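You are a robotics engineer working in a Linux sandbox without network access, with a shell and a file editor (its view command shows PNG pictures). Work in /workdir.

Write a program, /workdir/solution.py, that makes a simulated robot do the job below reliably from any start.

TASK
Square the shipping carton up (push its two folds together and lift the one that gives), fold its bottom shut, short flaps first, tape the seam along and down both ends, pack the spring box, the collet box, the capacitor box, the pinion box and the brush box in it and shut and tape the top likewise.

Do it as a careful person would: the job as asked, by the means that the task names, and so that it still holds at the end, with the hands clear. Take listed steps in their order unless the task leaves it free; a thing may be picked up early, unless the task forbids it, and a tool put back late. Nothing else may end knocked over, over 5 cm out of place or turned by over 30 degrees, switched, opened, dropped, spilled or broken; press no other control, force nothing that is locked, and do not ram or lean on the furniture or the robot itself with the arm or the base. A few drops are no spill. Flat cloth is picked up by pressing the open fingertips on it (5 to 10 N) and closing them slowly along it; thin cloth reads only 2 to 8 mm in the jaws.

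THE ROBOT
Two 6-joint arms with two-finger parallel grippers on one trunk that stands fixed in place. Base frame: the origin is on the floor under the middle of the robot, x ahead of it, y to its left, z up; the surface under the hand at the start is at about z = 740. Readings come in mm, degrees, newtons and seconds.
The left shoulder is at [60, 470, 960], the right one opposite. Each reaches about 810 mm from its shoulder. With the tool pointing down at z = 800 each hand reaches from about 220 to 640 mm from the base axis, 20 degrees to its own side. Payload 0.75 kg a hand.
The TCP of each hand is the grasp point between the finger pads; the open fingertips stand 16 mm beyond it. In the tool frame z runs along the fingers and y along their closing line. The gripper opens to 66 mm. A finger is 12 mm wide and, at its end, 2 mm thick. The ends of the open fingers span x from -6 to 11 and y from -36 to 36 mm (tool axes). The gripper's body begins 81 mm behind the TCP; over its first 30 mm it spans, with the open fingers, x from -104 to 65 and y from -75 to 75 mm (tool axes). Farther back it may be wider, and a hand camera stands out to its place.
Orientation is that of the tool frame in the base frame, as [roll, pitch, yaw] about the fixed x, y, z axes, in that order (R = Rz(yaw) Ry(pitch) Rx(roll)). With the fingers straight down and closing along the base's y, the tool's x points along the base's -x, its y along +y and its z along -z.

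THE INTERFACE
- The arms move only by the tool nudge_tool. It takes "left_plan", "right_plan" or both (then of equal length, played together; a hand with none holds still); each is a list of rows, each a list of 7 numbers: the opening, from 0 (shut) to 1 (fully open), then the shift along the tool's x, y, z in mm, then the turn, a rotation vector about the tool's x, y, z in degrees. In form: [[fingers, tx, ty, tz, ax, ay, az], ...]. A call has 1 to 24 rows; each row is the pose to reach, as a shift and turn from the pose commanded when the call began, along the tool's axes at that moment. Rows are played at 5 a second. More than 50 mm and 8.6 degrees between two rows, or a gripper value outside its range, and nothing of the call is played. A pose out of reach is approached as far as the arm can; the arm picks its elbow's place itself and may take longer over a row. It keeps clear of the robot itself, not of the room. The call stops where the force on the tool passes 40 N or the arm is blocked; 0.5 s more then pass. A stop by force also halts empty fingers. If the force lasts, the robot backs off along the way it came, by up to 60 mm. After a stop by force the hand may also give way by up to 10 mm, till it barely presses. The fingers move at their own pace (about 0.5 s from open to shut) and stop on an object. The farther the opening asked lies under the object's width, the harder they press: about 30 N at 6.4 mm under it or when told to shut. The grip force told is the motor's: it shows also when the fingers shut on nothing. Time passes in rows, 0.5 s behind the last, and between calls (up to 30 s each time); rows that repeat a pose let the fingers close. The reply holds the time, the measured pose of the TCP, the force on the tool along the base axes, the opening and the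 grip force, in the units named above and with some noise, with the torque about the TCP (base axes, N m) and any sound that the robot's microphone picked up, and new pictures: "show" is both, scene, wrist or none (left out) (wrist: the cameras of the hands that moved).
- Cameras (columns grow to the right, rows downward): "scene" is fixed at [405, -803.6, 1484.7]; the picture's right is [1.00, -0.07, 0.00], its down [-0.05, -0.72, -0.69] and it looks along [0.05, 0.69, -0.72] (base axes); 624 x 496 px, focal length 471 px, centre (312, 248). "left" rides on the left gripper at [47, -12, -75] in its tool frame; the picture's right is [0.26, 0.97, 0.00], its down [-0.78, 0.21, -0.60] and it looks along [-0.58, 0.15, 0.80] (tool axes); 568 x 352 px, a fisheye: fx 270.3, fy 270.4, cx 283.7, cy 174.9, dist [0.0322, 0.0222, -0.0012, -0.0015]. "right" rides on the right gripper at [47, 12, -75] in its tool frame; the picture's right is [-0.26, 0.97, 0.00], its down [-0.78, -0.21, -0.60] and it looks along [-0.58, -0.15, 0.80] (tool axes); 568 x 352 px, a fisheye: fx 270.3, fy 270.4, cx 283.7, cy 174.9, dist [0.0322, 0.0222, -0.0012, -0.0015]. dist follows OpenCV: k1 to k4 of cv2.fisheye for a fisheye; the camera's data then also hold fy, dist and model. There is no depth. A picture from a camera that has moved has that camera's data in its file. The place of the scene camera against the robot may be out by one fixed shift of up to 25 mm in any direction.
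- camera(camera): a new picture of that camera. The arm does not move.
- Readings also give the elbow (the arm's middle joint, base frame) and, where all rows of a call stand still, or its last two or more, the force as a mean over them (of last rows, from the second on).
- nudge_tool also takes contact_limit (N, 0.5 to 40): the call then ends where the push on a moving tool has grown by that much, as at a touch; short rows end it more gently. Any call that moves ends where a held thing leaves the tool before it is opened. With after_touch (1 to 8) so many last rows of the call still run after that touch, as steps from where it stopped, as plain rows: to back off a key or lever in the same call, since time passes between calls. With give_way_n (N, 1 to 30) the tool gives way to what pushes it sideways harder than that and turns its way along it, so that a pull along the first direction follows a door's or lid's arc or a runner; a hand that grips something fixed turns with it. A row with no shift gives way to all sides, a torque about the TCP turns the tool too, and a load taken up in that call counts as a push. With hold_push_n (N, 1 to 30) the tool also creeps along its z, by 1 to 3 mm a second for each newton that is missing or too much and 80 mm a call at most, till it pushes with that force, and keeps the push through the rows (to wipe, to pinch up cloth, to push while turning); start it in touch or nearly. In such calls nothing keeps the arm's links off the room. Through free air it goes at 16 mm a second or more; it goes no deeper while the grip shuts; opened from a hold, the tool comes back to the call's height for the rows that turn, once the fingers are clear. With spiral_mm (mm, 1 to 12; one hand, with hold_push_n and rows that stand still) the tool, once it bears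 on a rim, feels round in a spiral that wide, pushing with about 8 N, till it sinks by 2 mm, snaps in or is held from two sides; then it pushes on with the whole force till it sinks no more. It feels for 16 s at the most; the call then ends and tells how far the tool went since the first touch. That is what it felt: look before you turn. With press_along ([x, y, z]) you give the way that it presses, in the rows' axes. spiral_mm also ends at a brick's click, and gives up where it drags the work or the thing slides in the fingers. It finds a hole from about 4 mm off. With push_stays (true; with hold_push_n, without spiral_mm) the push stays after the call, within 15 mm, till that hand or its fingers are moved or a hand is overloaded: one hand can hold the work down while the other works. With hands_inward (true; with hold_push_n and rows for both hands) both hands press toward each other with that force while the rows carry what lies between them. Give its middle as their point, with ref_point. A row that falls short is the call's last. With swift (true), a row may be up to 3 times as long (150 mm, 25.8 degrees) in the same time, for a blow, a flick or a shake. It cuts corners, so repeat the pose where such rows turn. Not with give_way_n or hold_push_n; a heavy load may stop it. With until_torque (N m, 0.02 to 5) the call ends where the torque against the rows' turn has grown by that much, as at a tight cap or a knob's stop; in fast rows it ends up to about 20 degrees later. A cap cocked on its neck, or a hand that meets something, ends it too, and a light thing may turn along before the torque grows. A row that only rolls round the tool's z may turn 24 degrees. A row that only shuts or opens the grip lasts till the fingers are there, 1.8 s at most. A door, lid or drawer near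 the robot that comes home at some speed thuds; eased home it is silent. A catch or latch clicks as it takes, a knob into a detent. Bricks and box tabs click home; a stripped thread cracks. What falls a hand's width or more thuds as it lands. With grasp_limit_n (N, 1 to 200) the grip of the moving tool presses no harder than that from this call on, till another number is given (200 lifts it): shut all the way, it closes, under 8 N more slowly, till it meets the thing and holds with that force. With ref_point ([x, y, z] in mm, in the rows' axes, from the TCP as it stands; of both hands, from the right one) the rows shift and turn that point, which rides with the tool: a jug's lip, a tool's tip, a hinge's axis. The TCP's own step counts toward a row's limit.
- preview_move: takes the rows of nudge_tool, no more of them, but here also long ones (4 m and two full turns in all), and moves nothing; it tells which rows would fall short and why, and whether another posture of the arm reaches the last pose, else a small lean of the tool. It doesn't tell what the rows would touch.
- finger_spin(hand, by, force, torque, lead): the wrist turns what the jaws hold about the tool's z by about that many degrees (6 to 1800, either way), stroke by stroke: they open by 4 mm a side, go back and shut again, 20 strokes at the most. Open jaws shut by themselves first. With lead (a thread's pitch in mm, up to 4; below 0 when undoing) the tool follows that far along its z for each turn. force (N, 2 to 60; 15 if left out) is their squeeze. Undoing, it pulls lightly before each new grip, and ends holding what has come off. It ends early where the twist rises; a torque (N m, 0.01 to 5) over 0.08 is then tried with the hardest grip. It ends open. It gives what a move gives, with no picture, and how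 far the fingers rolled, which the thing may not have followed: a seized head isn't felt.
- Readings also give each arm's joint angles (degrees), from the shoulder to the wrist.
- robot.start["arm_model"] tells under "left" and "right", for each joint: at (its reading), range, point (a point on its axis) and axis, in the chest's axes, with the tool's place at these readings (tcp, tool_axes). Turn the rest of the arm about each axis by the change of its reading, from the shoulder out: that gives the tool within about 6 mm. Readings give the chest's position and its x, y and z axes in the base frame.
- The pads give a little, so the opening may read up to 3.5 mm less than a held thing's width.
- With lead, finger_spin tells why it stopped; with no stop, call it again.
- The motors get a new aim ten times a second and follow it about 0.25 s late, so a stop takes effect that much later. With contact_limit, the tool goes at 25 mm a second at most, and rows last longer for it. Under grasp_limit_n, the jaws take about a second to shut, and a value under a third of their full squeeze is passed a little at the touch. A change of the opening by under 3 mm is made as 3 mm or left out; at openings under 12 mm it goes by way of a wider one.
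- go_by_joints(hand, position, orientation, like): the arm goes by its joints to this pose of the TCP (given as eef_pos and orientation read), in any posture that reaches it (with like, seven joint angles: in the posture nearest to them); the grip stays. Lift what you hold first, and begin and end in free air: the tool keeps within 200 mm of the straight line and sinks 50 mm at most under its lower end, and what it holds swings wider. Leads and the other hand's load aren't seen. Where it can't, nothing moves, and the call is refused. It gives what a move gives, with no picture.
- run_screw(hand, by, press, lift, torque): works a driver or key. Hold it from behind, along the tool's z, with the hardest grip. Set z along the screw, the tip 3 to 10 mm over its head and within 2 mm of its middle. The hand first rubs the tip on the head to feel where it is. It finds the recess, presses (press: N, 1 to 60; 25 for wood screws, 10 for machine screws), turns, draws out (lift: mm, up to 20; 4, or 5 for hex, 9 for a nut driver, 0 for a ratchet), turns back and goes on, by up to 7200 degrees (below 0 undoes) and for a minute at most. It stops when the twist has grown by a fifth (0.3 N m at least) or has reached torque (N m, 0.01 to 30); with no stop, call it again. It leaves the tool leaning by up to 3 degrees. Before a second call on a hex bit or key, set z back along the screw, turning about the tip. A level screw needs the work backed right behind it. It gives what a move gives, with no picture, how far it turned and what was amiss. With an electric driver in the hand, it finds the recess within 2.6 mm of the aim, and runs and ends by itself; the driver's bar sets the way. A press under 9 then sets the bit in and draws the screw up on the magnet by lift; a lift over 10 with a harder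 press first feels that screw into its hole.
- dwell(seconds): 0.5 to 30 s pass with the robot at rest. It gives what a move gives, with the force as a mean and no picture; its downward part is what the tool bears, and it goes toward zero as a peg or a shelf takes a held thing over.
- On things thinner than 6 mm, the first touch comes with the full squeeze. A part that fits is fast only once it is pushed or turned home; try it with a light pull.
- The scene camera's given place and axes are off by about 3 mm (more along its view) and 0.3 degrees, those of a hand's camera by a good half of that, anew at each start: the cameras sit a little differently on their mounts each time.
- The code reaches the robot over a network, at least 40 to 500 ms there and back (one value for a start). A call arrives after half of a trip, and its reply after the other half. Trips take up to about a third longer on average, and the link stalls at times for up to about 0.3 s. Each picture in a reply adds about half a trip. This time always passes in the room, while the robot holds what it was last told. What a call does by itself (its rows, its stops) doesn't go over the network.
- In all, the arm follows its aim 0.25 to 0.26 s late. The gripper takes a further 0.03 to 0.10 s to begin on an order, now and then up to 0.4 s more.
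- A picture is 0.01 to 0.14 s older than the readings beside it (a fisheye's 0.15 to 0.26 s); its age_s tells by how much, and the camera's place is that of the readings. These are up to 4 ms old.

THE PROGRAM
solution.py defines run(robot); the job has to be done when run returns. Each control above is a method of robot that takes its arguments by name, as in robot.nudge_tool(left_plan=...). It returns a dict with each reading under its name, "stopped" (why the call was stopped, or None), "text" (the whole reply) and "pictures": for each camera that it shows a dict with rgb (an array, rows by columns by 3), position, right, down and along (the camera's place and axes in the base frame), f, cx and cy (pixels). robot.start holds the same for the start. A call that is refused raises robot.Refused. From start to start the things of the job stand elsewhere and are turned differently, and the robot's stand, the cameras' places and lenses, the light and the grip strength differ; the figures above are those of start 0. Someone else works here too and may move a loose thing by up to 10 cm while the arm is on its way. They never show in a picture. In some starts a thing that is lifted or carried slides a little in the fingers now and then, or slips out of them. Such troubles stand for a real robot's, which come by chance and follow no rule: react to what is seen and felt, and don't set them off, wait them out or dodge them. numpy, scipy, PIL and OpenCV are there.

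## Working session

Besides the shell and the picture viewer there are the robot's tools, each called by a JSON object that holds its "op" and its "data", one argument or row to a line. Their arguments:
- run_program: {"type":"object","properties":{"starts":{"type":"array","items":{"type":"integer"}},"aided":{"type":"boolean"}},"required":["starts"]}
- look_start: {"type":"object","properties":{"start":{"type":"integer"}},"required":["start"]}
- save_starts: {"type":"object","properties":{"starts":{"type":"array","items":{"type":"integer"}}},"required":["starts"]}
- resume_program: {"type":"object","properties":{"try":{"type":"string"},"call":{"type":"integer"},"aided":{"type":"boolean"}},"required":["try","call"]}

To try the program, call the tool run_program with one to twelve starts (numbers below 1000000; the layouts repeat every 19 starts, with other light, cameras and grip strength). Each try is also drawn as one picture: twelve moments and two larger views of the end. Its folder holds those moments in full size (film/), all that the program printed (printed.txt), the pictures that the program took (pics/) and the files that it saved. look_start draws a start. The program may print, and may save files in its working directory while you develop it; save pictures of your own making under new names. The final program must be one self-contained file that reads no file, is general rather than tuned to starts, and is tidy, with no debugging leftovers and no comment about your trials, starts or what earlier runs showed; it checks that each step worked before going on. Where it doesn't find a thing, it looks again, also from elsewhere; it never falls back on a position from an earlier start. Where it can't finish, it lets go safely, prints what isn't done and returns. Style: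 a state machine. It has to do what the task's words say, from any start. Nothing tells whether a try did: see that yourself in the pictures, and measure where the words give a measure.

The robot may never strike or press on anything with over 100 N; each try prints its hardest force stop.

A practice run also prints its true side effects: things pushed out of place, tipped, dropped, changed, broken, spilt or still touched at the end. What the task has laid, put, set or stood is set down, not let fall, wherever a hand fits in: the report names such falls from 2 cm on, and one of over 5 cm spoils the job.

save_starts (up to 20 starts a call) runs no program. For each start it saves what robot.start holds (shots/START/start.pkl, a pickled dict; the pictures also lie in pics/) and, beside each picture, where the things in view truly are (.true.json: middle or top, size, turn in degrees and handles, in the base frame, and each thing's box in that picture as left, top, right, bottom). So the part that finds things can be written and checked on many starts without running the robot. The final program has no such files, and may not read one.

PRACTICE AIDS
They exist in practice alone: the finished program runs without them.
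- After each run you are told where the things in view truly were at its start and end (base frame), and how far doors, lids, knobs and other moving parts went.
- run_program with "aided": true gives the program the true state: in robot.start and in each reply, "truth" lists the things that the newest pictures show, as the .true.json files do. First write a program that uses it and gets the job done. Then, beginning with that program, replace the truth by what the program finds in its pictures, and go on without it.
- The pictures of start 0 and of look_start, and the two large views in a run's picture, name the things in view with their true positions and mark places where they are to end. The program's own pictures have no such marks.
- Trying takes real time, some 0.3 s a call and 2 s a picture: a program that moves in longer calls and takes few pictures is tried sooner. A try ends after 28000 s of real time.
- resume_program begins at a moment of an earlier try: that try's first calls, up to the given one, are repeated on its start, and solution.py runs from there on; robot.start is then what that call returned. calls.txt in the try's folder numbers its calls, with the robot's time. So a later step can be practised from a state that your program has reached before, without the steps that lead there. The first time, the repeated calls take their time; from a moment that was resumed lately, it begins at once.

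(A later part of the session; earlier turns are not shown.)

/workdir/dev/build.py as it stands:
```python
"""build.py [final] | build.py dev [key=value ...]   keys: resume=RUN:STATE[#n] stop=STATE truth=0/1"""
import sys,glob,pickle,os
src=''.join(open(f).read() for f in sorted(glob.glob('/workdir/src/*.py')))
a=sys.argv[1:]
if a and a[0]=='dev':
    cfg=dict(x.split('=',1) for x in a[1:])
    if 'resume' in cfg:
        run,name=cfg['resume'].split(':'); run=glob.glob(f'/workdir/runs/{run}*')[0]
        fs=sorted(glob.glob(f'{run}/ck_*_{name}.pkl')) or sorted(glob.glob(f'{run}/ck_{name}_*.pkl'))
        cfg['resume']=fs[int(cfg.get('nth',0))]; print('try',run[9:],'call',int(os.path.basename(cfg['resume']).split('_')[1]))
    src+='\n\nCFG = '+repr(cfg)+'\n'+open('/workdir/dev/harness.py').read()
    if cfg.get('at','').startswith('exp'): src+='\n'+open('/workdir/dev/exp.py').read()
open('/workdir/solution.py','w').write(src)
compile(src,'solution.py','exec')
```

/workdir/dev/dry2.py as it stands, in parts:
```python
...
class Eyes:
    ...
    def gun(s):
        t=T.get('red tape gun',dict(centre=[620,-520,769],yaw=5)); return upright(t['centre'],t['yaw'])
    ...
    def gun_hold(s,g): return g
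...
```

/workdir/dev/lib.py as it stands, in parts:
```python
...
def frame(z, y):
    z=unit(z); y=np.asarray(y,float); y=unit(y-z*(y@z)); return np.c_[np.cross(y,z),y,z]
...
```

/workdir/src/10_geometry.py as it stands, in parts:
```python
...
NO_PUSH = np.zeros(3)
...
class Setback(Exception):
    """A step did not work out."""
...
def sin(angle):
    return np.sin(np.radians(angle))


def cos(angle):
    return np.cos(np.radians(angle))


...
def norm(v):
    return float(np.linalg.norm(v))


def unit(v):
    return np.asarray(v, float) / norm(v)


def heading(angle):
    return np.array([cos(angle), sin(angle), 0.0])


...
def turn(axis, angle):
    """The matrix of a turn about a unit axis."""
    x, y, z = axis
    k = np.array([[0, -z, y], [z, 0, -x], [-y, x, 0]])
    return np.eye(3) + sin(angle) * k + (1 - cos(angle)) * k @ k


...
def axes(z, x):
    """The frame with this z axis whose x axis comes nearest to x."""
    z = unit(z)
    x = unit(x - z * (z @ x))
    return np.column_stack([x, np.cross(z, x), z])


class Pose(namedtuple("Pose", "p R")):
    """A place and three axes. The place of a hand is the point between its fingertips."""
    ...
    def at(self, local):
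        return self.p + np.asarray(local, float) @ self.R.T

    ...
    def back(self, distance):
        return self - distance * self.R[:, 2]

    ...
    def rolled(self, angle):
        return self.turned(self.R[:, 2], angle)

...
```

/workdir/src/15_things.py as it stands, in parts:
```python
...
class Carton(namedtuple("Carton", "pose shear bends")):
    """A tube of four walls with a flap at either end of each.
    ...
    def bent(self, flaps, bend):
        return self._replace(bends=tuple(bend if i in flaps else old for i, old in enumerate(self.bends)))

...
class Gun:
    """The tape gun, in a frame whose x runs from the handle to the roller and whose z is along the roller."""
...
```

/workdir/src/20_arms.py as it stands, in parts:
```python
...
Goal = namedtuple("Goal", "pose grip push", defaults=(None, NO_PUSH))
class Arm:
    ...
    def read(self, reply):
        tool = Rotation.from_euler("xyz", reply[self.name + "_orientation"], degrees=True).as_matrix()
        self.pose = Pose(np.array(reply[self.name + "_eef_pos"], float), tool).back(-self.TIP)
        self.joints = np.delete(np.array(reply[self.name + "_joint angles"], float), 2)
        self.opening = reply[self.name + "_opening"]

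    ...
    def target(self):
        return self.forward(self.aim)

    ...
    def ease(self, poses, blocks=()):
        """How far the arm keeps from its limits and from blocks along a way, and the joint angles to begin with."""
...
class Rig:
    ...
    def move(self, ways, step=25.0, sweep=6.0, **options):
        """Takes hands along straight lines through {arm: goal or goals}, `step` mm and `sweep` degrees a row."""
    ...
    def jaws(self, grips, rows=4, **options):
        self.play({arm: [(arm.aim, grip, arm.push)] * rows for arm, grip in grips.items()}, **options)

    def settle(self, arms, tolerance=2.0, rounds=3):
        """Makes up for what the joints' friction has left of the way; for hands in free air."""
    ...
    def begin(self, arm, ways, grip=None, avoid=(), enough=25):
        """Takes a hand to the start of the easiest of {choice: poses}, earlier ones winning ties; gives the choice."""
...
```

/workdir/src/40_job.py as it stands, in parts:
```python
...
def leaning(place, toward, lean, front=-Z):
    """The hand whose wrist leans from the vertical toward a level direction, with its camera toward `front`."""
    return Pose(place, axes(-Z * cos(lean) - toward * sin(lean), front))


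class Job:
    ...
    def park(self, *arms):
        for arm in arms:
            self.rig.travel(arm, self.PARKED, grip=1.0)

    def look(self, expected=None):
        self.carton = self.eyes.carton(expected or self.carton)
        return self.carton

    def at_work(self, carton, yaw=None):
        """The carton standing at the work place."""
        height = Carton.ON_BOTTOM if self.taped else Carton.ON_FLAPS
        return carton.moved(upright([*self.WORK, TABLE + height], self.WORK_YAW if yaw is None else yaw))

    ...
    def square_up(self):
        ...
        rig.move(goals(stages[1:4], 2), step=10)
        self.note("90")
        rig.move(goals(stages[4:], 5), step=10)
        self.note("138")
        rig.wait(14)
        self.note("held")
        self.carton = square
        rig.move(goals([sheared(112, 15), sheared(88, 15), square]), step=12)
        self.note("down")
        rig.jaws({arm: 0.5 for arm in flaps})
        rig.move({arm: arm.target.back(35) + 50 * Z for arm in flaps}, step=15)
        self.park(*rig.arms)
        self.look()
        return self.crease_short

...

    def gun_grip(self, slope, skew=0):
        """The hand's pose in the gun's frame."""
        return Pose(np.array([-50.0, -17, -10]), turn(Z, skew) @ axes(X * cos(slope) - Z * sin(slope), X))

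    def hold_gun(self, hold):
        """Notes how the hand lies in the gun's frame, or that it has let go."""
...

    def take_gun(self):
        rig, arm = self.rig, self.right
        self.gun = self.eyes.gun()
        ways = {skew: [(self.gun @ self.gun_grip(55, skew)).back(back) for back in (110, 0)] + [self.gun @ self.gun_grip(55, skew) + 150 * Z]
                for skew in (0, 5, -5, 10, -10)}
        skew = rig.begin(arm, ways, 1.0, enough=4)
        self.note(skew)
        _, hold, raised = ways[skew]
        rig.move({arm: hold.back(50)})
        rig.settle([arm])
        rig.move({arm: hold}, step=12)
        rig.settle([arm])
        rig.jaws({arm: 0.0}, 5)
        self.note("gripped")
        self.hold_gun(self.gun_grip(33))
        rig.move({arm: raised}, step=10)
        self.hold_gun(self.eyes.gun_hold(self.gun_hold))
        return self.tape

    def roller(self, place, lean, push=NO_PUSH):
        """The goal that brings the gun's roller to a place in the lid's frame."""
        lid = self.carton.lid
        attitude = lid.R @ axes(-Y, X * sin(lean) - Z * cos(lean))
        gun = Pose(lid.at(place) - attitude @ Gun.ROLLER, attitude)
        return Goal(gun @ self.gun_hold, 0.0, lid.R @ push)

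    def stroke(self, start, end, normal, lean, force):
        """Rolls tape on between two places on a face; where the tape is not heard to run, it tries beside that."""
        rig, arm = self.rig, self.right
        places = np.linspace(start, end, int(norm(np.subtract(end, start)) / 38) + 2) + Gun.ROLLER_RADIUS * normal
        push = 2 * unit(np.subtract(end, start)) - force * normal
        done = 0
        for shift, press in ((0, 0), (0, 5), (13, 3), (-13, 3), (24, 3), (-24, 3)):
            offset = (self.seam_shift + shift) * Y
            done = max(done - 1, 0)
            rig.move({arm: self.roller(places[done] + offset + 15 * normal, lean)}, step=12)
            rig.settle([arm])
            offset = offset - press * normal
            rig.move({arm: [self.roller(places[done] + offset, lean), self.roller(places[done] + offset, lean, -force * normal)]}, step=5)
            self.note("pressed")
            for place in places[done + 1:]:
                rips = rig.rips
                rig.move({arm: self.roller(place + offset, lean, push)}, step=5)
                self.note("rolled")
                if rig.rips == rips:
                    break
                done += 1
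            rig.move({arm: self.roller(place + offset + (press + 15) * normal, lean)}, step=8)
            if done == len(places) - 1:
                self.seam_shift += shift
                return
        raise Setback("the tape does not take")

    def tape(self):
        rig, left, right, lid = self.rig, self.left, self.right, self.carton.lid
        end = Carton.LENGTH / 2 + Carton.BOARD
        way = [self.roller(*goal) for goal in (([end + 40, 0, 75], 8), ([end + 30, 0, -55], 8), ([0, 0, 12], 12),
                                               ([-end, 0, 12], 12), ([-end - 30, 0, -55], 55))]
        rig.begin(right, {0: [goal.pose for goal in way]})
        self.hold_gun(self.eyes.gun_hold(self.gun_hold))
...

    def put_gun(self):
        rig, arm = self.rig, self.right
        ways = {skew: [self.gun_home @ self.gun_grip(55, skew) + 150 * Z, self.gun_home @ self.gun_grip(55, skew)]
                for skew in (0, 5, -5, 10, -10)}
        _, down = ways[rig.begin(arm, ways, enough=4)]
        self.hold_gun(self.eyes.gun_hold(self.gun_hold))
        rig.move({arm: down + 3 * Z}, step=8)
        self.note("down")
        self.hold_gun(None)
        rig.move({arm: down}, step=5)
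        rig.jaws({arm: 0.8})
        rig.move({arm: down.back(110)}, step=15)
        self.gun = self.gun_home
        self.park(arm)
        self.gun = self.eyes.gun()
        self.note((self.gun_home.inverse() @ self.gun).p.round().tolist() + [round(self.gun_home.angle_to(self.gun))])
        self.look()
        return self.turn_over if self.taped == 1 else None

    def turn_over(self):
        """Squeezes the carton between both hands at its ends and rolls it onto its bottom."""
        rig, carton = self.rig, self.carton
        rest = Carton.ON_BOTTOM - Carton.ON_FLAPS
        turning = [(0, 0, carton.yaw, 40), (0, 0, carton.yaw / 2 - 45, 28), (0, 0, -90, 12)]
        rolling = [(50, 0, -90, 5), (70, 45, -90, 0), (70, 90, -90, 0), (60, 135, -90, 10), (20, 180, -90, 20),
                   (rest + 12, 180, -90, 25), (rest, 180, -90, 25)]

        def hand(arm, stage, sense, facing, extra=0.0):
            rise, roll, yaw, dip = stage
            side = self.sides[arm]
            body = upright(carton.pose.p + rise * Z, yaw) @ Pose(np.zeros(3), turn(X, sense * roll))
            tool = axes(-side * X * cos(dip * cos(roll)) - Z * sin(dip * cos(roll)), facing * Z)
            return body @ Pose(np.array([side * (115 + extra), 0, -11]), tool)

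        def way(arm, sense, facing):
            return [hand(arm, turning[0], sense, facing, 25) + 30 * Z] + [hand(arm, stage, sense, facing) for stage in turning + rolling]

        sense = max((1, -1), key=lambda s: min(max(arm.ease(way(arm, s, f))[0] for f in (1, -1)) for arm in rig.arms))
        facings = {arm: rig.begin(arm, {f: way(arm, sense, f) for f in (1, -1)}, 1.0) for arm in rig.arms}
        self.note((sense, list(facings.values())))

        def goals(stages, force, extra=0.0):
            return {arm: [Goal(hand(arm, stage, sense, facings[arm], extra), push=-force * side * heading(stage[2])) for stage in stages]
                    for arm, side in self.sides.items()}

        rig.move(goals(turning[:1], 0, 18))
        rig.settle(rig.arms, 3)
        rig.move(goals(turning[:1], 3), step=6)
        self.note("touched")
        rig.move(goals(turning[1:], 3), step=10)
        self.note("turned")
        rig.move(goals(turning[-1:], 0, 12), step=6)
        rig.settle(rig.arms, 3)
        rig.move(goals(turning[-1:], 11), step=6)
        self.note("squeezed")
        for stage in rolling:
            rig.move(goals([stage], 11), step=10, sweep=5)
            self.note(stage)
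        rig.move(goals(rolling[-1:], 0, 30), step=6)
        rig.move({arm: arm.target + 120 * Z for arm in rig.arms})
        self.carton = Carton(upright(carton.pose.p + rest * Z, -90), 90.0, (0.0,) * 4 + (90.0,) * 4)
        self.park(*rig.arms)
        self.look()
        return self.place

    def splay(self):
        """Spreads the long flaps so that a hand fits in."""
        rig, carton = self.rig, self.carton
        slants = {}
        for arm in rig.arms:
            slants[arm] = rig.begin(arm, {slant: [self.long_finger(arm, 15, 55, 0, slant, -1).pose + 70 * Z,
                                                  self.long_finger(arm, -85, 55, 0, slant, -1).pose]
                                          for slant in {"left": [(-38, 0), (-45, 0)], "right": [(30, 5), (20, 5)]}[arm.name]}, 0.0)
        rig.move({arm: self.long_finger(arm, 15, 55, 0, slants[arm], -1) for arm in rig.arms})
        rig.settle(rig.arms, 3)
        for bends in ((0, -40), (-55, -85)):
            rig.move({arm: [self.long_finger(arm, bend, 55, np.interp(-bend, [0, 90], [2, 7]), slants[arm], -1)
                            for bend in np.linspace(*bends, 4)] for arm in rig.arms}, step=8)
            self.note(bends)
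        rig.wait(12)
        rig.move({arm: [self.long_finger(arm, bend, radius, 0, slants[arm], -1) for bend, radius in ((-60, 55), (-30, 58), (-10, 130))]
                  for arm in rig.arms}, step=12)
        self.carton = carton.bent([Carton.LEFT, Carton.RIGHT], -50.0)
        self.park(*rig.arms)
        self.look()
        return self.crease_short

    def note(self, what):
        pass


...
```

```bash
cd /workdir && python - <<'EOF'
import re
s=open('src/40_job.py').read()
a=s.index("    def turn_over(self):"); b=s.index("    def splay(self):")
s=s[:a]+'''    def turn_over(self):
        """Squeezes the carton's ends between both hands and rolls it onto its bottom."""
        rig, carton, offset = self.rig, self.carton, 28
        goal = self.at_work(carton)._replace(bends=(0.0,) * 4 + (90.0,) * 4)
        start, end = carton.pose.p - offset * Z, goal.pose.p + offset * Z
        high = np.r_[self.WORK[0], self.WORK[1] + 40, start[2] + 60]
        stages = [(start, carton.yaw, 0, 0), (start + 25 * Z, carton.yaw, 0, 0), (high, -90, 0, 1), (high, -90, 90, 1),
                  (high, -90, 180, 1), (end + 25 * Z, goal.yaw, 180, 2), (end, goal.yaw, 180, 2)]

        def hand(arm, stage, sense, choice, away=0.0):
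            place, yaw, roll, phase = stage
            dip, swing = (choice[0], (5, 0), choice[1])[phase]
            outward = self.sides[arm] * heading(yaw)
            pose = leaning(place + (Carton.LENGTH / 2 + Carton.BOARD + 1 + away) * outward, turn(Z, -swing) @ outward, 90 - dip, Z)
            return pose.rolled(-self.sides[arm] * sense * roll)

        def way(arm, sense, choice):
            return [hand(arm, stages[0], sense, choice, 35) + 25 * Z] + [hand(arm, stage, sense, choice) for stage in stages]

        choices = list(itertools.product([(12, 0), (12, 12), (12, -12), (12, 22)], [(22, 0), (22, 12), (22, -12), (22, 22)]))
        sense = max((1, -1), key=lambda s: min(max(arm.ease(way(arm, s, c))[0] for c in choices) for arm in rig.arms))
        chosen = {arm: rig.begin(arm, {c: way(arm, sense, c) for c in choices}, 0.0, enough=12) for arm in rig.arms}
        self.note((sense, list(chosen.values())))

        def goals(stages, force, away=0.0):
            return {arm: [Goal(hand(arm, stage, sense, chosen[arm], away), push=-force * side * heading(stage[1])) for stage in stages]
                    for arm, side in self.sides.items()}

        rig.move(goals(stages[:1], 0, 14))
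        rig.settle(rig.arms)
        rig.move(goals(stages[:1], 0), step=6)
        rig.move(goals(stages[:1], 11), step=6)
        self.note("squeezed")
        for stage in stages[1:]:
            rig.move(goals([stage], 11), step=10, sweep=5)
            self.note(stage[1:])
        rig.move(goals(stages[-1:], 0, 30), step=6)
        rig.move({arm: arm.target + 120 * Z for arm in rig.arms})
        self.carton = goal
        self.park(*rig.arms)
        self.look()
        return self.splay

'''+s[b:]
a=s.index("    def take_gun(self):"); b=s.index("    def roller(self")
s=s[:a]+'''    def take_gun(self):
        rig, arm = self.rig, self.right
        self.gun = self.eyes.gun()
        hold = self.gun @ self.gun_grip(72)
        rig.begin(arm, {0: [hold.back(100), hold, hold + 190 * Z]}, 1.0)
        rig.move({arm: hold.back(50)})
        rig.settle([arm])
        rig.move({arm: hold}, step=12)
        rig.settle([arm])
        rig.jaws({arm: 0.0}, 5)
        self.note("gripped")
        self.hold_gun(self.gun_grip(33))
        rig.move({arm: hold + 190 * Z}, step=10)
        self.hold_gun(self.eyes.gun_hold(self.gun_hold))
        return self.tape

'''+s[b:]
a=s.index("    def put_gun(self):"); b=s.index("        self.note(\"down\")\n        self.hold_gun(None)")
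s=s[:a]+'''    def put_gun(self):
        rig, arm = self.rig, self.right
        down = self.gun_home @ self.gun_grip(72)
        rig.begin(arm, {0: [down + 190 * Z, down]})
        self.hold_gun(self.eyes.gun_hold(self.gun_hold))
        rig.move({arm: down + 3 * Z}, step=8)
'''+s[b:]
s=s.replace('''    def gun_grip(self, slope, skew=0):
        """The hand's pose in the gun's frame."""
        return Pose(np.array([-50.0, -17, -10]), turn(Z, skew) @ axes(X * cos(slope) - Z * sin(slope), X))''','''    def gun_grip(self, slope):
        """The hand's pose in the gun's frame."""
        return Pose(np.array([-50.0, -17, -10]), axes(X * cos(slope) - Z * sin(slope), X))''')
open('src/40_job.py','w').write(s)
EOF
cd dev && python dry2.py 18
```

```text
survey         []
open_up       llim=21 []
stand_up      rbench=18 rlim=17 rq5=29 [(35, 20, -55, 1)]
square_up     arms=0 llim=19 lq5=29 rlean=9 rlim=18 [[(44, 1), (0, 1)]]
crease_short  rlim=18 [(24, 0, -1), (-24, 16, 1)]
fold_short    llim=16 rlean=8 rlim=9 []
fold_long     lcart=18 llim=24 lq5=24 [[(-50, 15), (25, 25)], (0.0, 30)]
take_gun      rlim=10 rz=-109 []
tape          arms=5 llean=10 llim=8 rlim=9 []
put_gun       rlim=9 rz=-116 [[0.0, 0.0, 0.0, 0]]
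turn_over     llim=0 lq5=20 lz=17 rcart=26 rlim=2 rz=17 [(1, [((12, 22), (22, 22)), ((12, 22), (22, 22))]), (-45.0, 0, 0)]
splay         llim=19 lq5=23 [(0, -40), (-55, -85)]
crease_short  rlim=23 [(0, 0, -1), (0, 8, 1)]
fold_short    llim=11 lq5=30 rlean=2 rlim=9 []
fold_long     llim=14 rlim=16 [[(-40, 20), (25, 25)], (-50.0, 30)]
take_gun      rlim=10 rz=-109 []
tape          arms=5 llean=4 llim=2 lq5=25 rlim=9 rz=22 []
put_gun       rlim=9 rz=-116 [[0.0, 0.0, 0.0, 0]]
```

```bash
cd /workdir && python dev/build.py dev resume=068:take_gun stop=crease_short
```

```text
try runs/068_start18 call 117
```

{"op": "resume_program", "data": {
  "try": "runs/068_start18",
  "call": 117,
  "aided": true
}}

```text
start 18: the program crashed; ended at 606 s after 73 calls; force stops 0; side effects: sp carton back bottom is still touched; sp gun is still touched; picture: runs/073_start18/film.png
truly, at the start (base frame, mm): shipping carton middle [463.0, -45.0, 742.0], turned -90.0 degrees; spring box middle [440.0, 269.0, 753.0], turned -82.0 degrees; shipping carton inside top [421.0, -45.0, 818.0], turned -90.0 degrees; collet box middle [370.0, 283.0, 755.0], turned -106.0 degrees; capacitor box middle [462.0, 148.0, 756.0], turned -169.0 degrees; pinion box middle [515.0, 281.0, 758.0], turned -7.0 degrees; brush box middle [593.0, 277.0, 752.0], turned 98.0 degrees; shipping carton front bottom flap middle [377.0, -44.0, 742.0], turned to 0.0 degrees (shut 90.0, open 0.0); shipping carton back bottom flap middle [376.0, -194.0, 751.0], turned to 0.0 degrees (shut 90.0, open 0.0); shipping carton left bottom flap middle [381.0, -9.0, 748.0], turned to 0.0 degrees (shut 90.0, open 0.0); shipping carton right bottom flap middle [380.0, -229.0, 744.0], turned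 to -0.0 degrees (shut 90.0, open 0.0); shipping carton left wall middle [463.0, -10.0, 748.0], turned to 2.0 degrees (shut 90.0, open 0.0); shipping carton back wall middle [462.0, -195.0, 751.0], turned to 178.0 degrees (shut 90.0, open 0.0); shipping carton right wall middle [462.0, -230.0, 744.0], turned to 2.0 degrees (shut 90.0, open 0.0); shipping carton front top flap middle [550.0, -45.0, 742.0], turned to 0.0 degrees (shut 90.0, open 0.0); shipping carton left top flap middle [546.0, -10.0, 748.0], turned to 0.0 degrees (shut 90.0, open 0.0)
truly, at the end (base frame, mm): shipping carton middle [388.0, -194.0, 864.0], turned -47.0 degrees; spring box middle [440.0, 269.0, 753.0], turned -82.0 degrees; shipping carton inside top [444.0, -142.0, 906.0], turned -47.0 degrees; collet box middle [370.0, 283.0, 755.0], turned -106.0 degrees; capacitor box middle [470.0, 166.0, 756.0], turned -168.0 degrees; pinion box middle [515.0, 281.0, 758.0], turned -7.0 degrees; brush box middle [593.0, 277.0, 752.0], turned 98.0 degrees; shipping carton back bottom flap middle [476.0, -119.0, 912.0], turned to 90.2 degrees (shut 90.0, open 0.0); shipping carton back wall middle [504.0, -94.0, 864.0], turned to 92.0 degrees (shut 90.0, open 0.0); shipping carton left bottom flap middle [395.0, -90.0, 908.0], turned to 89.9 degrees (shut 90.0, open 0.0); red tape gun middle [276.0, 7.0, 1001.0], turned -47.0 degrees; shipping carton front bottom flap middle [416.0, -168.0, 912.0], turned to 90.1 degrees (shut 90.0, open 0.0); shipping carton right bottom flap middle [497.0, -197.0, 908.0], turned to 89.9 degrees (shut 90.0, open 0.0); shipping carton left wall middle [370.0, -62.0, 864.0], turned to 88.0 degrees (shut 90.0, open 0.0); shipping carton right wall middle [522.0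, -226.0, 864.0], turned to 88.0 degrees (shut 90.0, open 0.0); shipping carton left top flap middle [370.0, -61.0, 781.0], turned to -1.0 degrees (shut 90.0, open 0.0)
truly, parts that move: shipping carton front bottom flap turns from 90 (shut) to 0 (open) degrees: 0 at the start, 0 to 90.3 on the way, 90.1 at the end; shipping carton back bottom flap turns from 90 (shut) to 0 (open) degrees: 0 at the start, 0 to 90.2 on the way, 90.2 at the end; shipping carton left bottom flap turns from 90 (shut) to 0 (open) degrees: 0 at the start, 0 to 90 on the way, 89.9 at the end; shipping carton right bottom flap turns from 90 (shut) to 0 (open) degrees: -0 at the start, -0 to 90.1 on the way, 89.9 at the end; shipping carton left wall turns from 90 (shut) to 0 (open) degrees: 2 at the start, 2 to 88 on the way, 88 at the end; shipping carton back wall turns from 90 (shut) to 0 (open) degrees: 178 at the start, 92 to 178 on the way, 92 at the end; shipping carton right wall turns from 90 (shut) to 0 (open) degrees: 2 at the start, 2 to 88 on the way, 88 at the end; shipping carton front top flap turns from 90 (shut) to 0 (open) degrees: 0 at the start, 0 to 1.1 on the way, 0.5 at the end
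17 -11] s30 rip
#152 rolled l[0 2 9]o0 r[-2  0  2]o22  roller[-47  -1  11] lean12 hold[-55 -17 -11] s30 rip
#153 rolled l[0 2 9]o0 r[-2  0  2]o22  roller[-81  -2  11] lean12 hold[-55 -17 -12] s30 rip
#154 rolled l[0 2 9]o0 r[ -9   5 -10]o22  roller[-126  -12   -1] lean11 hold[-56 -18 -11] s31 rip
#159 pressed l[1 1 9]o0 r[ 4 -2  0]o23  roller[-127    5  -24] lean50 hold[-61 -16 -10] s30 rip
#160 rolled l[1 1 9]o0 r[ 4 -2 -6]o24  roller[-127   -2  -56] lean50 hold[-60 -16 -12] s30 rip
#161 rolled l[1 1 9]o0 r[ 5 -2 -7]o24  roller[-125   -4  -83] lean50 hold[-61 -16 -11] s31
#167 pressed l[1 1 9]o0 r[ 1 -4  9]o23 C[ 444 -139  864] y-49 t0 w88 b90/90/90/90 roller[-126   -2  -17] lean49 hold[-60 -16 -11] s31 rip
#168 rolled l[1 1 9]o0 r[ 2 -2  1]o23 C[ 444 -140  864] y-48 t0 w88 b90/90/90/90 roller[-125    0  -49] lean50 hold[-61 -16 -11] s31 rip
#169 rolled l[1 1 9]o0 r[ 2 -2  1]o24  roller[-126   -3  -76] lean50 hold[-61 -16 -11] s31
#173 pressed l[2 1 9]o0 r[ 3 -5  3]o24  roller[-124   19  -22] lean50 hold[-61 -15 -12] s31
#174 rolled l[2 1 9]o0 r[ 4 -5  5]o24  roller[-124   13  -45] lean50 hold[-61 -16 -11] s31
#177 pressed l[2 1 9]o0 r[ 5 -2  0]o23  roller[-126  -12  -26] lean50 hold[-61 -16 -11] s31 rip
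#178 rolled l[2 1 9]o0 r[ 5 -4  2]o23 C[ 445 -143  864] y-48 t0 w88 b90/90/90/90 roller[-125  -10  -47] lean51 hold[-60 -16 -11] s30 rip
#179 rolled l[2 1 9]o0 r[ 5 -5  3]o23  roller[-126  -12  -73] lean50 hold[-61 -16 -11] s31
#183 pressed l[6 4 9]o0 r[ 4 -5 -4]o24  roller[-125   34  -27] lean51 hold[-61 -15 -11] s32
#184 rolled l[5 4 9]o0 r[ 6 -6 -5]o24  roller[-124   28  -56] lean50 hold[-62 -15 -11] s32
#188 pressed l[4 4 9]o0 r[ 7 -4 -1]o24 C[ 446 -143  864] y-47 t0 w88 b90/90/90/90 roller[-126  -25  -25] lean50 hold[-61 -15 -11] s32
#189 rolled l[4 3 9]o0 r[ 6 -4  2]o24 C[ 446 -144  864] y-47 t0 w88 b90/90/90/90 roller[-126  -24  -48] lean50 hold[-61 -16 -12] s32
Traceback (most recent call last):
  File "solution.py", line 1094, in run
    state = state()
  File "solution.py", line 881, in tape
    self.stroke([-end, 0, -6], [-end, 0, -58], -X, 55, 7)
    ~~~~~~~~~~~^^^^^^^^^^^^^^^^^^^^^^^^^^^^^^^^^^^^^^^^^^
  File "solution.py", line 859, in stroke
    raise Setback("the tape does not take")
<run_path>.Setback: the tape does not take
```

```bash
cd /workdir && head -30 runs/073_start18/printed.txt | cut -c1-170; ls runs/073_start18/film
```

```text
== #117 t=433 take_gun C[ 444 -139  864] y-48 t0 w88 b89/53/89/53
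#124 gripped r[1 2 1]o23 C[ 444 -139  864] y-48 t0 w88 b89/53/89/53
   hold [-51.4 -16.1  -9.1] z [ 86.2  -0.9 -50.7] slope 30
== #125 t=455 tape C[ 444 -139  864] y-48 t0 w88 b89/53/89/53
   hold [-51.7 -17.2 -10.2] z [ 85.8   1.7 -51.3] slope 31
#132 held l[-10  -4   9]o66 r[-2 -2  3]o22 C[ 445 -138  864] y-48 t0 w88 b90/88/90/90 roller[149  -4  79] lean6 hold[-51 -17 -11] s31
#135 pressed l[-10  -4   9]o66 r[-7  8 -2]o22 C[ 445 -138  864] y-48 t0 w88 b90/89/90/90 roller[127  -2 -59] lean11 hold[-53 -18 -11] s31
#136 rolled l[-10  -4   9]o66 r[-8 10  1]o23  roller[127   3 -28] lean12 hold[-52 -18 -11] s30 rip
#137 rolled l[-10  -4   9]o66 r[-11  14   8]o23  roller[121   6   7] lean11 hold[-53 -18 -11] s30 rip
#141 pressed l[-10  -4   9]o66 r[-2 -1  3]o22  roller[106   1  13] lean13 hold[-54 -17 -10] s30
#142 rolled l[-10  -4   9]o66 r[-5  2  2]o22 C[ 445 -138  864] y-48 t0 w88 b90/90/90/90 roller[68  0 11] lean12 hold[-55 -17 -11] s30 rip
#143 rolled l[-10  -4   9]o66 r[-6  2  2]o22  roller[34 -2 11] lean12 hold[-55 -17 -11] s31 rip, rip
#144 rolled l[-10  -4   9]o66 r[-8  2  2]o22  roller[-4 -5 11] lean11 hold[-55 -17 -11] s30 rip, rip
#146 aside l[0 2 9]o0 r[-6  2  4]o22 C[ 443 -137  864] y-49 t0 w88 b90/90/90/90 roller[ 3 -1 28] lean12 hold[-55 -17 -10] s30
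#150 pressed l[0 2 9]o0 r[ 0 -1  2]o22 C[ 443 -138  864] y-49 t0 w88 b90/90/90/90 roller[24  2 12] lean13 hold[-54 -17 -11] s30 rip
#151 rolled l[-1  2  9]o0 r[-2  0  2]o22  roller[-13   0  11] lean12 hold[-55 -17 -11] s30 rip
#152 rolled l[0 2 9]o0 r[-2  0  2]o22  roller[-47  -1  11] lean12 hold[-55 -17 -11] s30 rip
#153 rolled l[0 2 9]o0 r[-2  0  2]o22  roller[-81  -2  11] lean12 hold[-55 -17 -12] s30 rip
#154 rolled l[0 2 9]o0 r[ -9   5 -10]o22  roller[-126  -12   -1] lean11 hold[-56 -18 -11] s31 rip
#159 pressed l[1 1 9]o0 r[ 4 -2  0]o23  roller[-127    5  -24] lean50 hold[-61 -16 -10] s30 rip
#160 rolled l[1 1 9]o0 r[ 4 -2 -6]o24  roller[-127   -2  -56] lean50 hold[-60 -16 -12] s30 rip
#161 rolled l[1 1 9]o0 r[ 5 -2 -7]o24  roller[-125   -4  -83] lean50 hold[-61 -16 -11] s31
#167 pressed l[1 1 9]o0 r[ 1 -4  9]o23 C[ 444 -139  864] y-49 t0 w88 b90/90/90/90 roller[-126   -2  -17] lean49 hold[-60 -16 -11] s31 rip
#168 rolled l[1 1 9]o0 r[ 2 -2  1]o23 C[ 444 -140  864] y-48 t0 w88 b90/90/90/90 roller[-125    0  -49] lean50 hold[-61 -16 -11] s31 rip
#169 rolled l[1 1 9]o0 r[ 2 -2  1]o24  roller[-126   -3  -76] lean50 hold[-61 -16 -11] s31
#173 pressed l[2 1 9]o0 r[ 3 -5  3]o24  roller[-124   19  -22] lean50 hold[-61 -15 -12] s31
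#174 rolled l[2 1 9]o0 r[ 4 -5  5]o24  roller[-124   13  -45] lean50 hold[-61 -16 -11] s31
#177 pressed l[2 1 9]o0 r[ 5 -2  0]o23  roller[-126  -12  -26] lean50 hold[-61 -16 -11] s31 rip
#178 rolled l[2 1 9]o0 r[ 5 -4  2]o23 C[ 445 -143  864] y-48 t0 w88 b90/90/90/90 roller[-125  -10  -47] lean51 hold[-60 -16 -11] s30 rip
#179 rolled l[2 1 9]o0 r[ 5 -5  3]o23  roller[-126  -12  -73] lean50 hold[-61 -16 -11] s31
00_430s.png
01_434s.png
02_434s.png
03_457s.png
04_484s.png
05_509s.png
06_509s.png
07_537s.png
08_566s.png
09_598s.png
10_598s.png
11_606s.png
```

View /workdir/runs/073_start18/film.png

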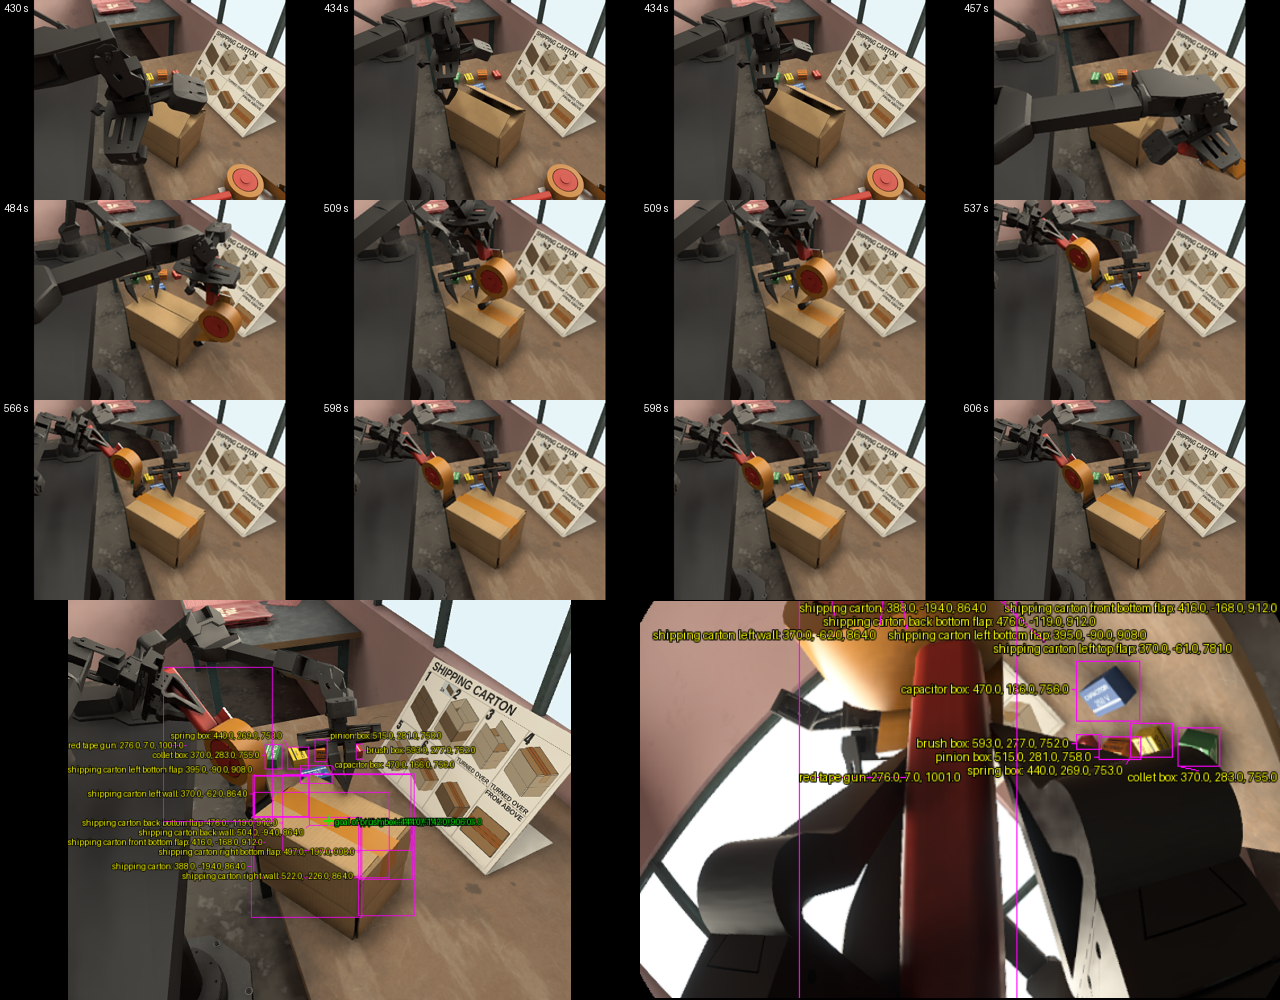

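```bash
cd /workdir && python - <<'EOF'
s=open('src/40_job.py').read()
a=s.index("    def roller(self"); b=s.index("    def put_gun(self):")
s=s[:a]+'''    def roller(self, place, lean, push=NO_PUSH):
        """The goal that brings the gun's roller to a place in the lid's frame."""
        lid = self.carton.lid
        attitude = lid.R @ axes(-Y, X * sin(lean) - Z * cos(lean))
        gun = Pose(lid.at(place + self.seam_shift) - attitude @ Gun.ROLLER, attitude)
        return Goal(gun @ self.gun_hold, 0.0, lid.R @ push)

    def land(self, place, normal, lean, force):
        """Sets the roller on a face with a force, and notes where the face is felt."""
        rig, arm = self.rig, self.right
        rig.move({arm: self.roller(place + 20 * normal, lean)}, step=12)
        rig.settle([arm])
        rig.move({arm: self.roller(place + 3 * normal, lean)}, step=5)
        for _ in range(4):
            rig.move({arm: self.roller(place, lean, -force * normal)}, step=5)
            short = (arm.pose.at(arm.contact) - arm.target.at(arm.contact)) @ self.carton.lid.R @ normal
            self.seam_shift += short * normal
            if abs(short) < 2.5:
                return

    def stroke(self, start, end, normal, lean, overrun=0):
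        """Rolls tape on between two places on a face; where the tape is not heard to run, it tries beside that."""
        rig, arm = self.rig, self.right
        places = np.linspace(start, end, int(norm(np.subtract(end, start)) / 40) + 2) + Gun.ROLLER_RADIUS * normal
        onward, done, middle = unit(places[1] - places[0]), 0, self.seam_shift[1]
        for aside, force in ((0, 7), (0, 11), (14, 9), (-14, 9), (26, 9), (-26, 9)):
            self.seam_shift[1], done = middle + aside, max(done - 1, 0)
            self.land(places[done], normal, lean, force)
            self.note("pressed")
            for place in places[done + 1:]:
                rips = rig.rips
                rig.move({arm: self.roller(place, lean, onward - force * normal)}, step=5)
                self.note("rolled")
                if rig.rips == rips:
                    break
                done += 1
            else:
                place = place + overrun * onward
                rig.move({arm: self.roller(place, lean, onward - force * normal)}, step=5)
                self.note("overrun")
            rig.move({arm: self.roller(place + 20 * normal, lean)}, step=8)
            if done == len(places) - 1:
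                return
        raise Setback("the tape does not take")

    def tape(self):
        rig, left, right, lid = self.rig, self.left, self.right, self.carton.lid
        end, self.seam_shift = Carton.LENGTH / 2 + Carton.BOARD, np.zeros(3)
        way = [self.roller(*goal) for goal in (([end + 40, 0, 75], 8), ([end + 30, 0, -55], 8), ([0, 0, 12], 12),
                                               ([-end, 0, 12], 12), ([-end - 30, 0, -55], 55))]
        rig.begin(right, {0: [goal.pose for goal in way]})
        self.hold_gun(self.eyes.gun_hold(self.gun_hold))
        press = leaning(lid.at([-65, 0, 0]), lid.R @ heading(150), 45)
        rig.begin(left, {0: [press + 95 * Z, press]}, 1.0)
        rig.move({left: [press + 55 * Z, Goal(press + 35 * Z, push=-7 * Z), Goal(press, push=-20 * Z)]}, step=8)
        self.note("held")
        self.stroke([end, 0, -55], [end, 0, -18], X, 8, overrun=24)
        rig.move({right: self.roller([end + 25, 0, 32], 10)}, step=12)
        self.stroke([end - 6, 0, 0], [5, 0, 0], Z, 12)
        aside = leaning(lid.at([-10, 58, 0]), lid.R @ heading(135), 45)
        rig.move({left: [Goal(press + 25 * Z), Goal(aside + 25 * Z, 0.0), Goal(aside, push=-16 * Z)]}, step=12)
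        self.note("aside")
        self.stroke([20, 0, 0], [18 - end, 0, 0], Z, 12, overrun=22)
        rig.move({right: self.roller([-end - 38, 0, 32], 55)}, step=12, sweep=4)
        self.stroke([-end, 0, -12], [-end, 0, -44], -X, 55, overrun=8)
        self.land(np.array([-end - Gun.ROLLER_RADIUS, 0, -20]), -X, 55, 7)
        rig.move({right: self.roller([-end - Gun.ROLLER_RADIUS, 0, 15], 55, 7 * X)}, step=5)
        self.note("corner")
        rig.move({right: [self.roller([-end - 50, 0, 25], 50), self.roller([-end - 90, 0, 60], 30)]}, step=12)
        self.note("cut")
        rig.move({left: aside + 100 * Z})
        self.carton = self.carton.bent([Carton.LEFT, Carton.RIGHT], 90.0)
        self.taped += 1
        self.park(left)
        return self.put_gun

'''+s[b:]
open('src/40_job.py','w').write(s)
EOF
python dev/build.py dev resume=073:tape stop=crease_short arms=r
```

```text
try runs/073_start18 call 125
```

{"op": "resume_program", "data": {
  "try": "runs/073_start18",
  "call": 8,
  "aided": true
}}

```text
start 18: the program crashed; ended at 37 s after 6 calls; force stops 0; side effects: none; picture: runs/074_start18/film.png
truly, at the start (base frame, mm): shipping carton middle [463.0, -45.0, 742.0], turned -90.0 degrees; spring box middle [440.0, 269.0, 753.0], turned -82.0 degrees; shipping carton inside top [421.0, -45.0, 818.0], turned -90.0 degrees; collet box middle [370.0, 283.0, 755.0], turned -106.0 degrees; capacitor box middle [462.0, 148.0, 756.0], turned -169.0 degrees; pinion box middle [515.0, 281.0, 758.0], turned -7.0 degrees; brush box middle [593.0, 277.0, 752.0], turned 98.0 degrees; shipping carton front bottom flap middle [377.0, -44.0, 742.0], turned to 0.0 degrees (shut 90.0, open 0.0); shipping carton back bottom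 flap middle [376.0, -194.0, 751.0], turned to 0.0 degrees (shut 90.0, open 0.0); shipping carton left bottom flap middle [381.0, -9.0, 748.0], turned to 0.0 degrees (shut 90.0, open 0.0); shipping carton right bottom flap middle [380.0, -229.0, 744.0], turned to -0.0 degrees (shut 90.0, open 0.0); shipping carton left wall middle [463.0, -10.0, 748.0], turned to 2.0 degrees (shut 90.0, open 0.0); shipping carton back wall middle [462.0, -195.0, 751.0], turned to 178.0 degrees (shut 90.0, open 0.0); shipping carton right wall middle [462.0, -230.0, 744.0], turned to 2.0 degrees (shut 90.0, open 0.0); shipping carton front top flap middle [550.0, -45.0, 742.0], turned to 0.0 degrees (shut 90.0, open 0.0); shipping carton left top flap middle [546.0, -10.0, 748.0], turned to 0.0 degrees (shut 90.0, open 0.0)
truly, at the end (base frame, mm): shipping carton middle [463.0, -45.0, 742.0], turned -90.0 degrees; spring box middle [440.0, 269.0, 753.0], turned -82.0 degrees; shipping carton inside top [421.0, -45.0, 818.0], turned -90.0 degrees; collet box middle [370.0, 283.0, 755.0], turned -106.0 degrees; capacitor box middle [462.0, 148.0, 756.0], turned -169.0 degrees; pinion box middle [515.0, 281.0, 758.0], turned -7.0 degrees; brush box middle [593.0, 277.0, 752.0], turned 98.0 degrees
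truly, parts that move: shipping carton front bottom flap turns from 90 (shut) to 0 (open) degrees: 0 at the start, 0 to 0 on the way, 0 at the end; shipping carton back bottom flap turns from 90 (shut) to 0 (open) degrees: 0 at the start, 0 to 0 on the way, 0 at the end; shipping carton left bottom flap turns from 90 (shut) to 0 (open) degrees: 0 at the start, 0 to 0 on the way, 0 at the end; shipping carton right bottom flap turns from 90 (shut) to 0 (open) degrees: -0 at the start, -0 to -0 on the way, -0 at the end; shipping carton left wall turns from 90 (shut) to 0 (open) degrees: 2 at the start, 2 to 2 on the way, 2 at the end; shipping carton back wall turns from 90 (shut) to 0 (open) degrees: 178 at the start, 178 to 178 on the way, 178 at the end; shipping carton right wall turns from 90 (shut) to 0 (open) degrees: 2 at the start, 2 to 2 on the way, 2 at the end; shipping carton front top flap turns from 90 (shut) to 0 (open) degrees: 0 at the start, 0 to 0 on the way, 0 at the end
== #125 t=24 tape C[ 444 -139  864] y-48 t0 w88 b89/53/89/53
!! 127 right hand out of reach, approached as far as the arm can: row 21 (row 21: joint 5 at its end (1 is at the shoulder); short by 7.0 mm and 4.0 degrees)
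!! 128 right hand out of reach, approached as far as the arm can: row 1 (row 1: joint 5 at its end (1 is at the shoulder); short by 7.0 mm and 4.0 degrees)
Traceback (most recent call last):
  File "solution.py", line 1107, in run
    state = state()
  File "solution.py", line 878, in tape
    self.hold_gun(self.eyes.gun_hold(self.gun_hold))
                  ~~~~~~~~~~~~~~~~~~^^^^^^^^^^^^^^^
  File "solution.py", line 1067, in gun_hold
    hand = s.rig.right.pose; hold = s.gun_pose(hand @ guess.inverse()).inverse() @ hand
                                    ~~~~~~~~~~^^^^^^^^^^^^^^^^^^^^^^^^
  File "solution.py", line 1063, in gun_pose
    t = s.T['red tape gun']; c, h = np.array(t['centre']), np.array(t['handles'][0])
        ~~~^^^^^^^^^^^^^^^^
KeyError: 'red tape gun'
```

{"op": "resume_program", "data": {
  "try": "runs/073_start18",
  "call": 125,
  "aided": true
}}

```text
start 18: the program crashed; ended at 654 s after 77 calls; force stops 1, the hardest at 45 N; side effects: none; picture: runs/075_start18/film.png
truly, at the start (base frame, mm): shipping carton middle [463.0, -45.0, 742.0], turned -90.0 degrees; spring box middle [440.0, 269.0, 753.0], turned -82.0 degrees; shipping carton inside top [421.0, -45.0, 818.0], turned -90.0 degrees; collet box middle [370.0, 283.0, 755.0], turned -106.0 degrees; capacitor box middle [462.0, 148.0, 756.0], turned -169.0 degrees; pinion box middle [515.0, 281.0, 758.0], turned -7.0 degrees; brush box middle [593.0, 277.0, 752.0], turned 98.0 degrees; shipping carton front bottom flap middle [377.0, -44.0, 742.0], turned to 0.0 degrees (shut 90.0, open 0.0); shipping carton back bottom flap middle [376.0, -194.0, 751.0], turned to 0.0 degrees (shut 90.0, open 0.0); shipping carton left bottom flap middle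 [381.0, -9.0, 748.0], turned to 0.0 degrees (shut 90.0, open 0.0); shipping carton right bottom flap middle [380.0, -229.0, 744.0], turned to -0.0 degrees (shut 90.0, open 0.0); shipping carton left wall middle [463.0, -10.0, 748.0], turned to 2.0 degrees (shut 90.0, open 0.0); shipping carton back wall middle [462.0, -195.0, 751.0], turned to 178.0 degrees (shut 90.0, open 0.0); shipping carton right wall middle [462.0, -230.0, 744.0], turned to 2.0 degrees (shut 90.0, open 0.0); shipping carton front top flap middle [550.0, -45.0, 742.0], turned to 0.0 degrees (shut 90.0, open 0.0); shipping carton left top flap middle [546.0, -10.0, 748.0], turned to 0.0 degrees (shut 90.0, open 0.0)
truly, at the end (base frame, mm): shipping carton middle [376.0, -178.0, 864.0], turned -45.0 degrees; spring box middle [440.0, 269.0, 753.0], turned -82.0 degrees; shipping carton inside top [430.0, -124.0, 906.0], turned -45.0 degrees; collet box middle [370.0, 283.0, 755.0], turned -106.0 degrees; capacitor box middle [470.0, 166.0, 756.0], turned -168.0 degrees; pinion box middle [515.0, 281.0, 758.0], turned -7.0 degrees; brush box middle [593.0, 277.0, 752.0], turned 98.0 degrees; shipping carton left wall middle [352.0, -47.0, 864.0], turned to 87.9 degrees (shut 90.0, open 0.0); shipping carton right wall middle [511.0, -204.0, 864.0], turned to 87.9 degrees (shut 90.0, open 0.0); shipping carton left bottom flap middle [378.0, -74.0, 908.0], turned to 89.8 degrees (shut 90.0, open 0.0); shipping carton right bottom flap middle [485.0, -176.0, 908.0], turned to 89.8 degrees (shut 90.0, open 0.0); shipping carton right top flap middle [511.0, -203.0, 782.0], turned to 1.1 degrees (shut 90.0, open 0.0); shipping carton back wall middle [487.0, -73.0, 864.0], turned to 92.1 degrees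 (shut 90.0, open 0.0); shipping carton back bottom flap middle [461.0, -100.0, 912.0], turned to 89.5 degrees (shut 90.0, open 0.0); shipping carton front bottom flap middle [403.0, -151.0, 912.0], turned to 90.1 degrees (shut 90.0, open 0.0); shipping carton front top flap middle [375.0, -179.0, 778.0], turned to -1.1 degrees (shut 90.0, open 0.0)
truly, parts that move: shipping carton front bottom flap turns from 90 (shut) to 0 (open) degrees: 0 at the start, 0 to 90.3 on the way, 90.1 at the end; shipping carton back bottom flap turns from 90 (shut) to 0 (open) degrees: 0 at the start, 0 to 89.6 on the way, 89.5 at the end; shipping carton left bottom flap turns from 90 (shut) to 0 (open) degrees: 0 at the start, 0 to 90 on the way, 89.8 at the end; shipping carton right bottom flap turns from 90 (shut) to 0 (open) degrees: -0 at the start, -0 to 105.8 on the way, 89.8 at the end; shipping carton left wall turns from 90 (shut) to 0 (open) degrees: 2 at the start, 2 to 87.9 on the way, 87.9 at the end; shipping carton back wall turns from 90 (shut) to 0 (open) degrees: 178 at the start, 92.1 to 178 on the way, 92.1 at the end; shipping carton right wall turns from 90 (shut) to 0 (open) degrees: 2 at the start, 2 to 87.9 on the way, 87.9 at the end; shipping carton front top flap turns from 90 (shut) to 0 (open) degrees: 0 at the start, -1.2 to 1.1 on the way, -1.1 at the end
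 t0 w88 b90/89/90/90 roller[-15   1  37] lean12 hold[-55 -17 -11] s30
#157 pressed r[ 0 -2  1]o22  roller[ 6  2 12] lean12 hold[-55 -17 -10] s30 rip
#158 rolled r[-1 -3  0]o22  roller[-34  -2  12] lean12 hold[-55 -17 -11] s30 rip
#159 rolled r[ 0 -3  0]o22  roller[-70  -3  12] lean13 hold[-55 -17 -11] s31 rip
#160 rolled r[-7  2 -7]o22  roller[-119   -9    5] lean12 hold[-55 -17 -12] s30 rip
#161 overrun r[ -5  -1 -11]o22  roller[-139  -11    0] lean12 hold[-55 -18 -12] s30
#171 pressed r[-1  1 -3]o23 C[ 444 -139  864] y-48 t0 w88 b90/90/90/90 roller[-126    4  -29] lean51 hold[-60 -16 -11] s29 rip rip
#172 rolled r[-2  2 -6]o23  roller[-126    2  -65] lean50 hold[-60 -16 -12] s30 rip
#173 overrun r[-2  1 -5]o24  roller[-125    0  -72] lean50 hold[-61 -16 -12] s30
#179 corner r[ 22 -15  11]o23 C[ 445 -139  864] y-48 t0 w88 b90/90/90/90 roller[-95  11  12] lean51 hold[-60 -16 -12] s30 rip rip
#180 cut r[-1  1  3]o23  roller[-215   34   54] lean23 hold[-59 -17 -12] s32 snap
== #183 t=592 put_gun C[ 444 -139  864] y-48 t0 w88 b89/90/89/90
   hold [-53.6 -15.9  -8.7] z [ 88.7  -1.3 -46.1] slope 27
#189 down r[ 8  0 11]o22 C[ 444 -135  864] y-48 t0 w88 b90/90/90/90 roller[ 420   61 -146] lean83 hold[-58 -14 -10] s66
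#195 [-3.0, -0.0, 156.0, 1] 
== #197 t=636 turn_over C[ 444 -135  864] y-48 t0 w88 b90/90/90/90
#200 (1, [((12, 22), (22, 22)), ((12, 22), (22, 22))]) r[ 14 -13  29]o0 C[ 485 -177  896] y-48 t24 w88 b106/90/90/90
!! STOP 202 stopped in row 2 (right hand): the force on the tool passed its limit at 45 N (the readings are from after the stop); the commanded pose is now the measured one
Traceback (most recent call last):
  File "solution.py", line 1107, in run
    state = state()
  File "solution.py", line 950, in turn_over
    rig.settle(rig.arms)
    ~~~~~~~~~~^^^^^^^^^^
  File "solution.py", line 447, in settle
    self.play({arm: [(arm.aim, arm.grip, arm.push)] * 2 for arm in astray})
    ~~~~~~~~~^^^^^^^^^^^^^^^^^^^^^^^^^^^^^^^^^^^^^^^^^^^^^^^^^^^^^^^^^^^^^^
  File "solution.py", line 400, in play
    raise Blocked(reply["stopped"] or "the arms would meet")
<run_path>.Blocked: stopped in row 2 (right hand): the force on the tool passed its limit at 45 N (the readings are from after the stop); the commanded pose is now the measured one
```

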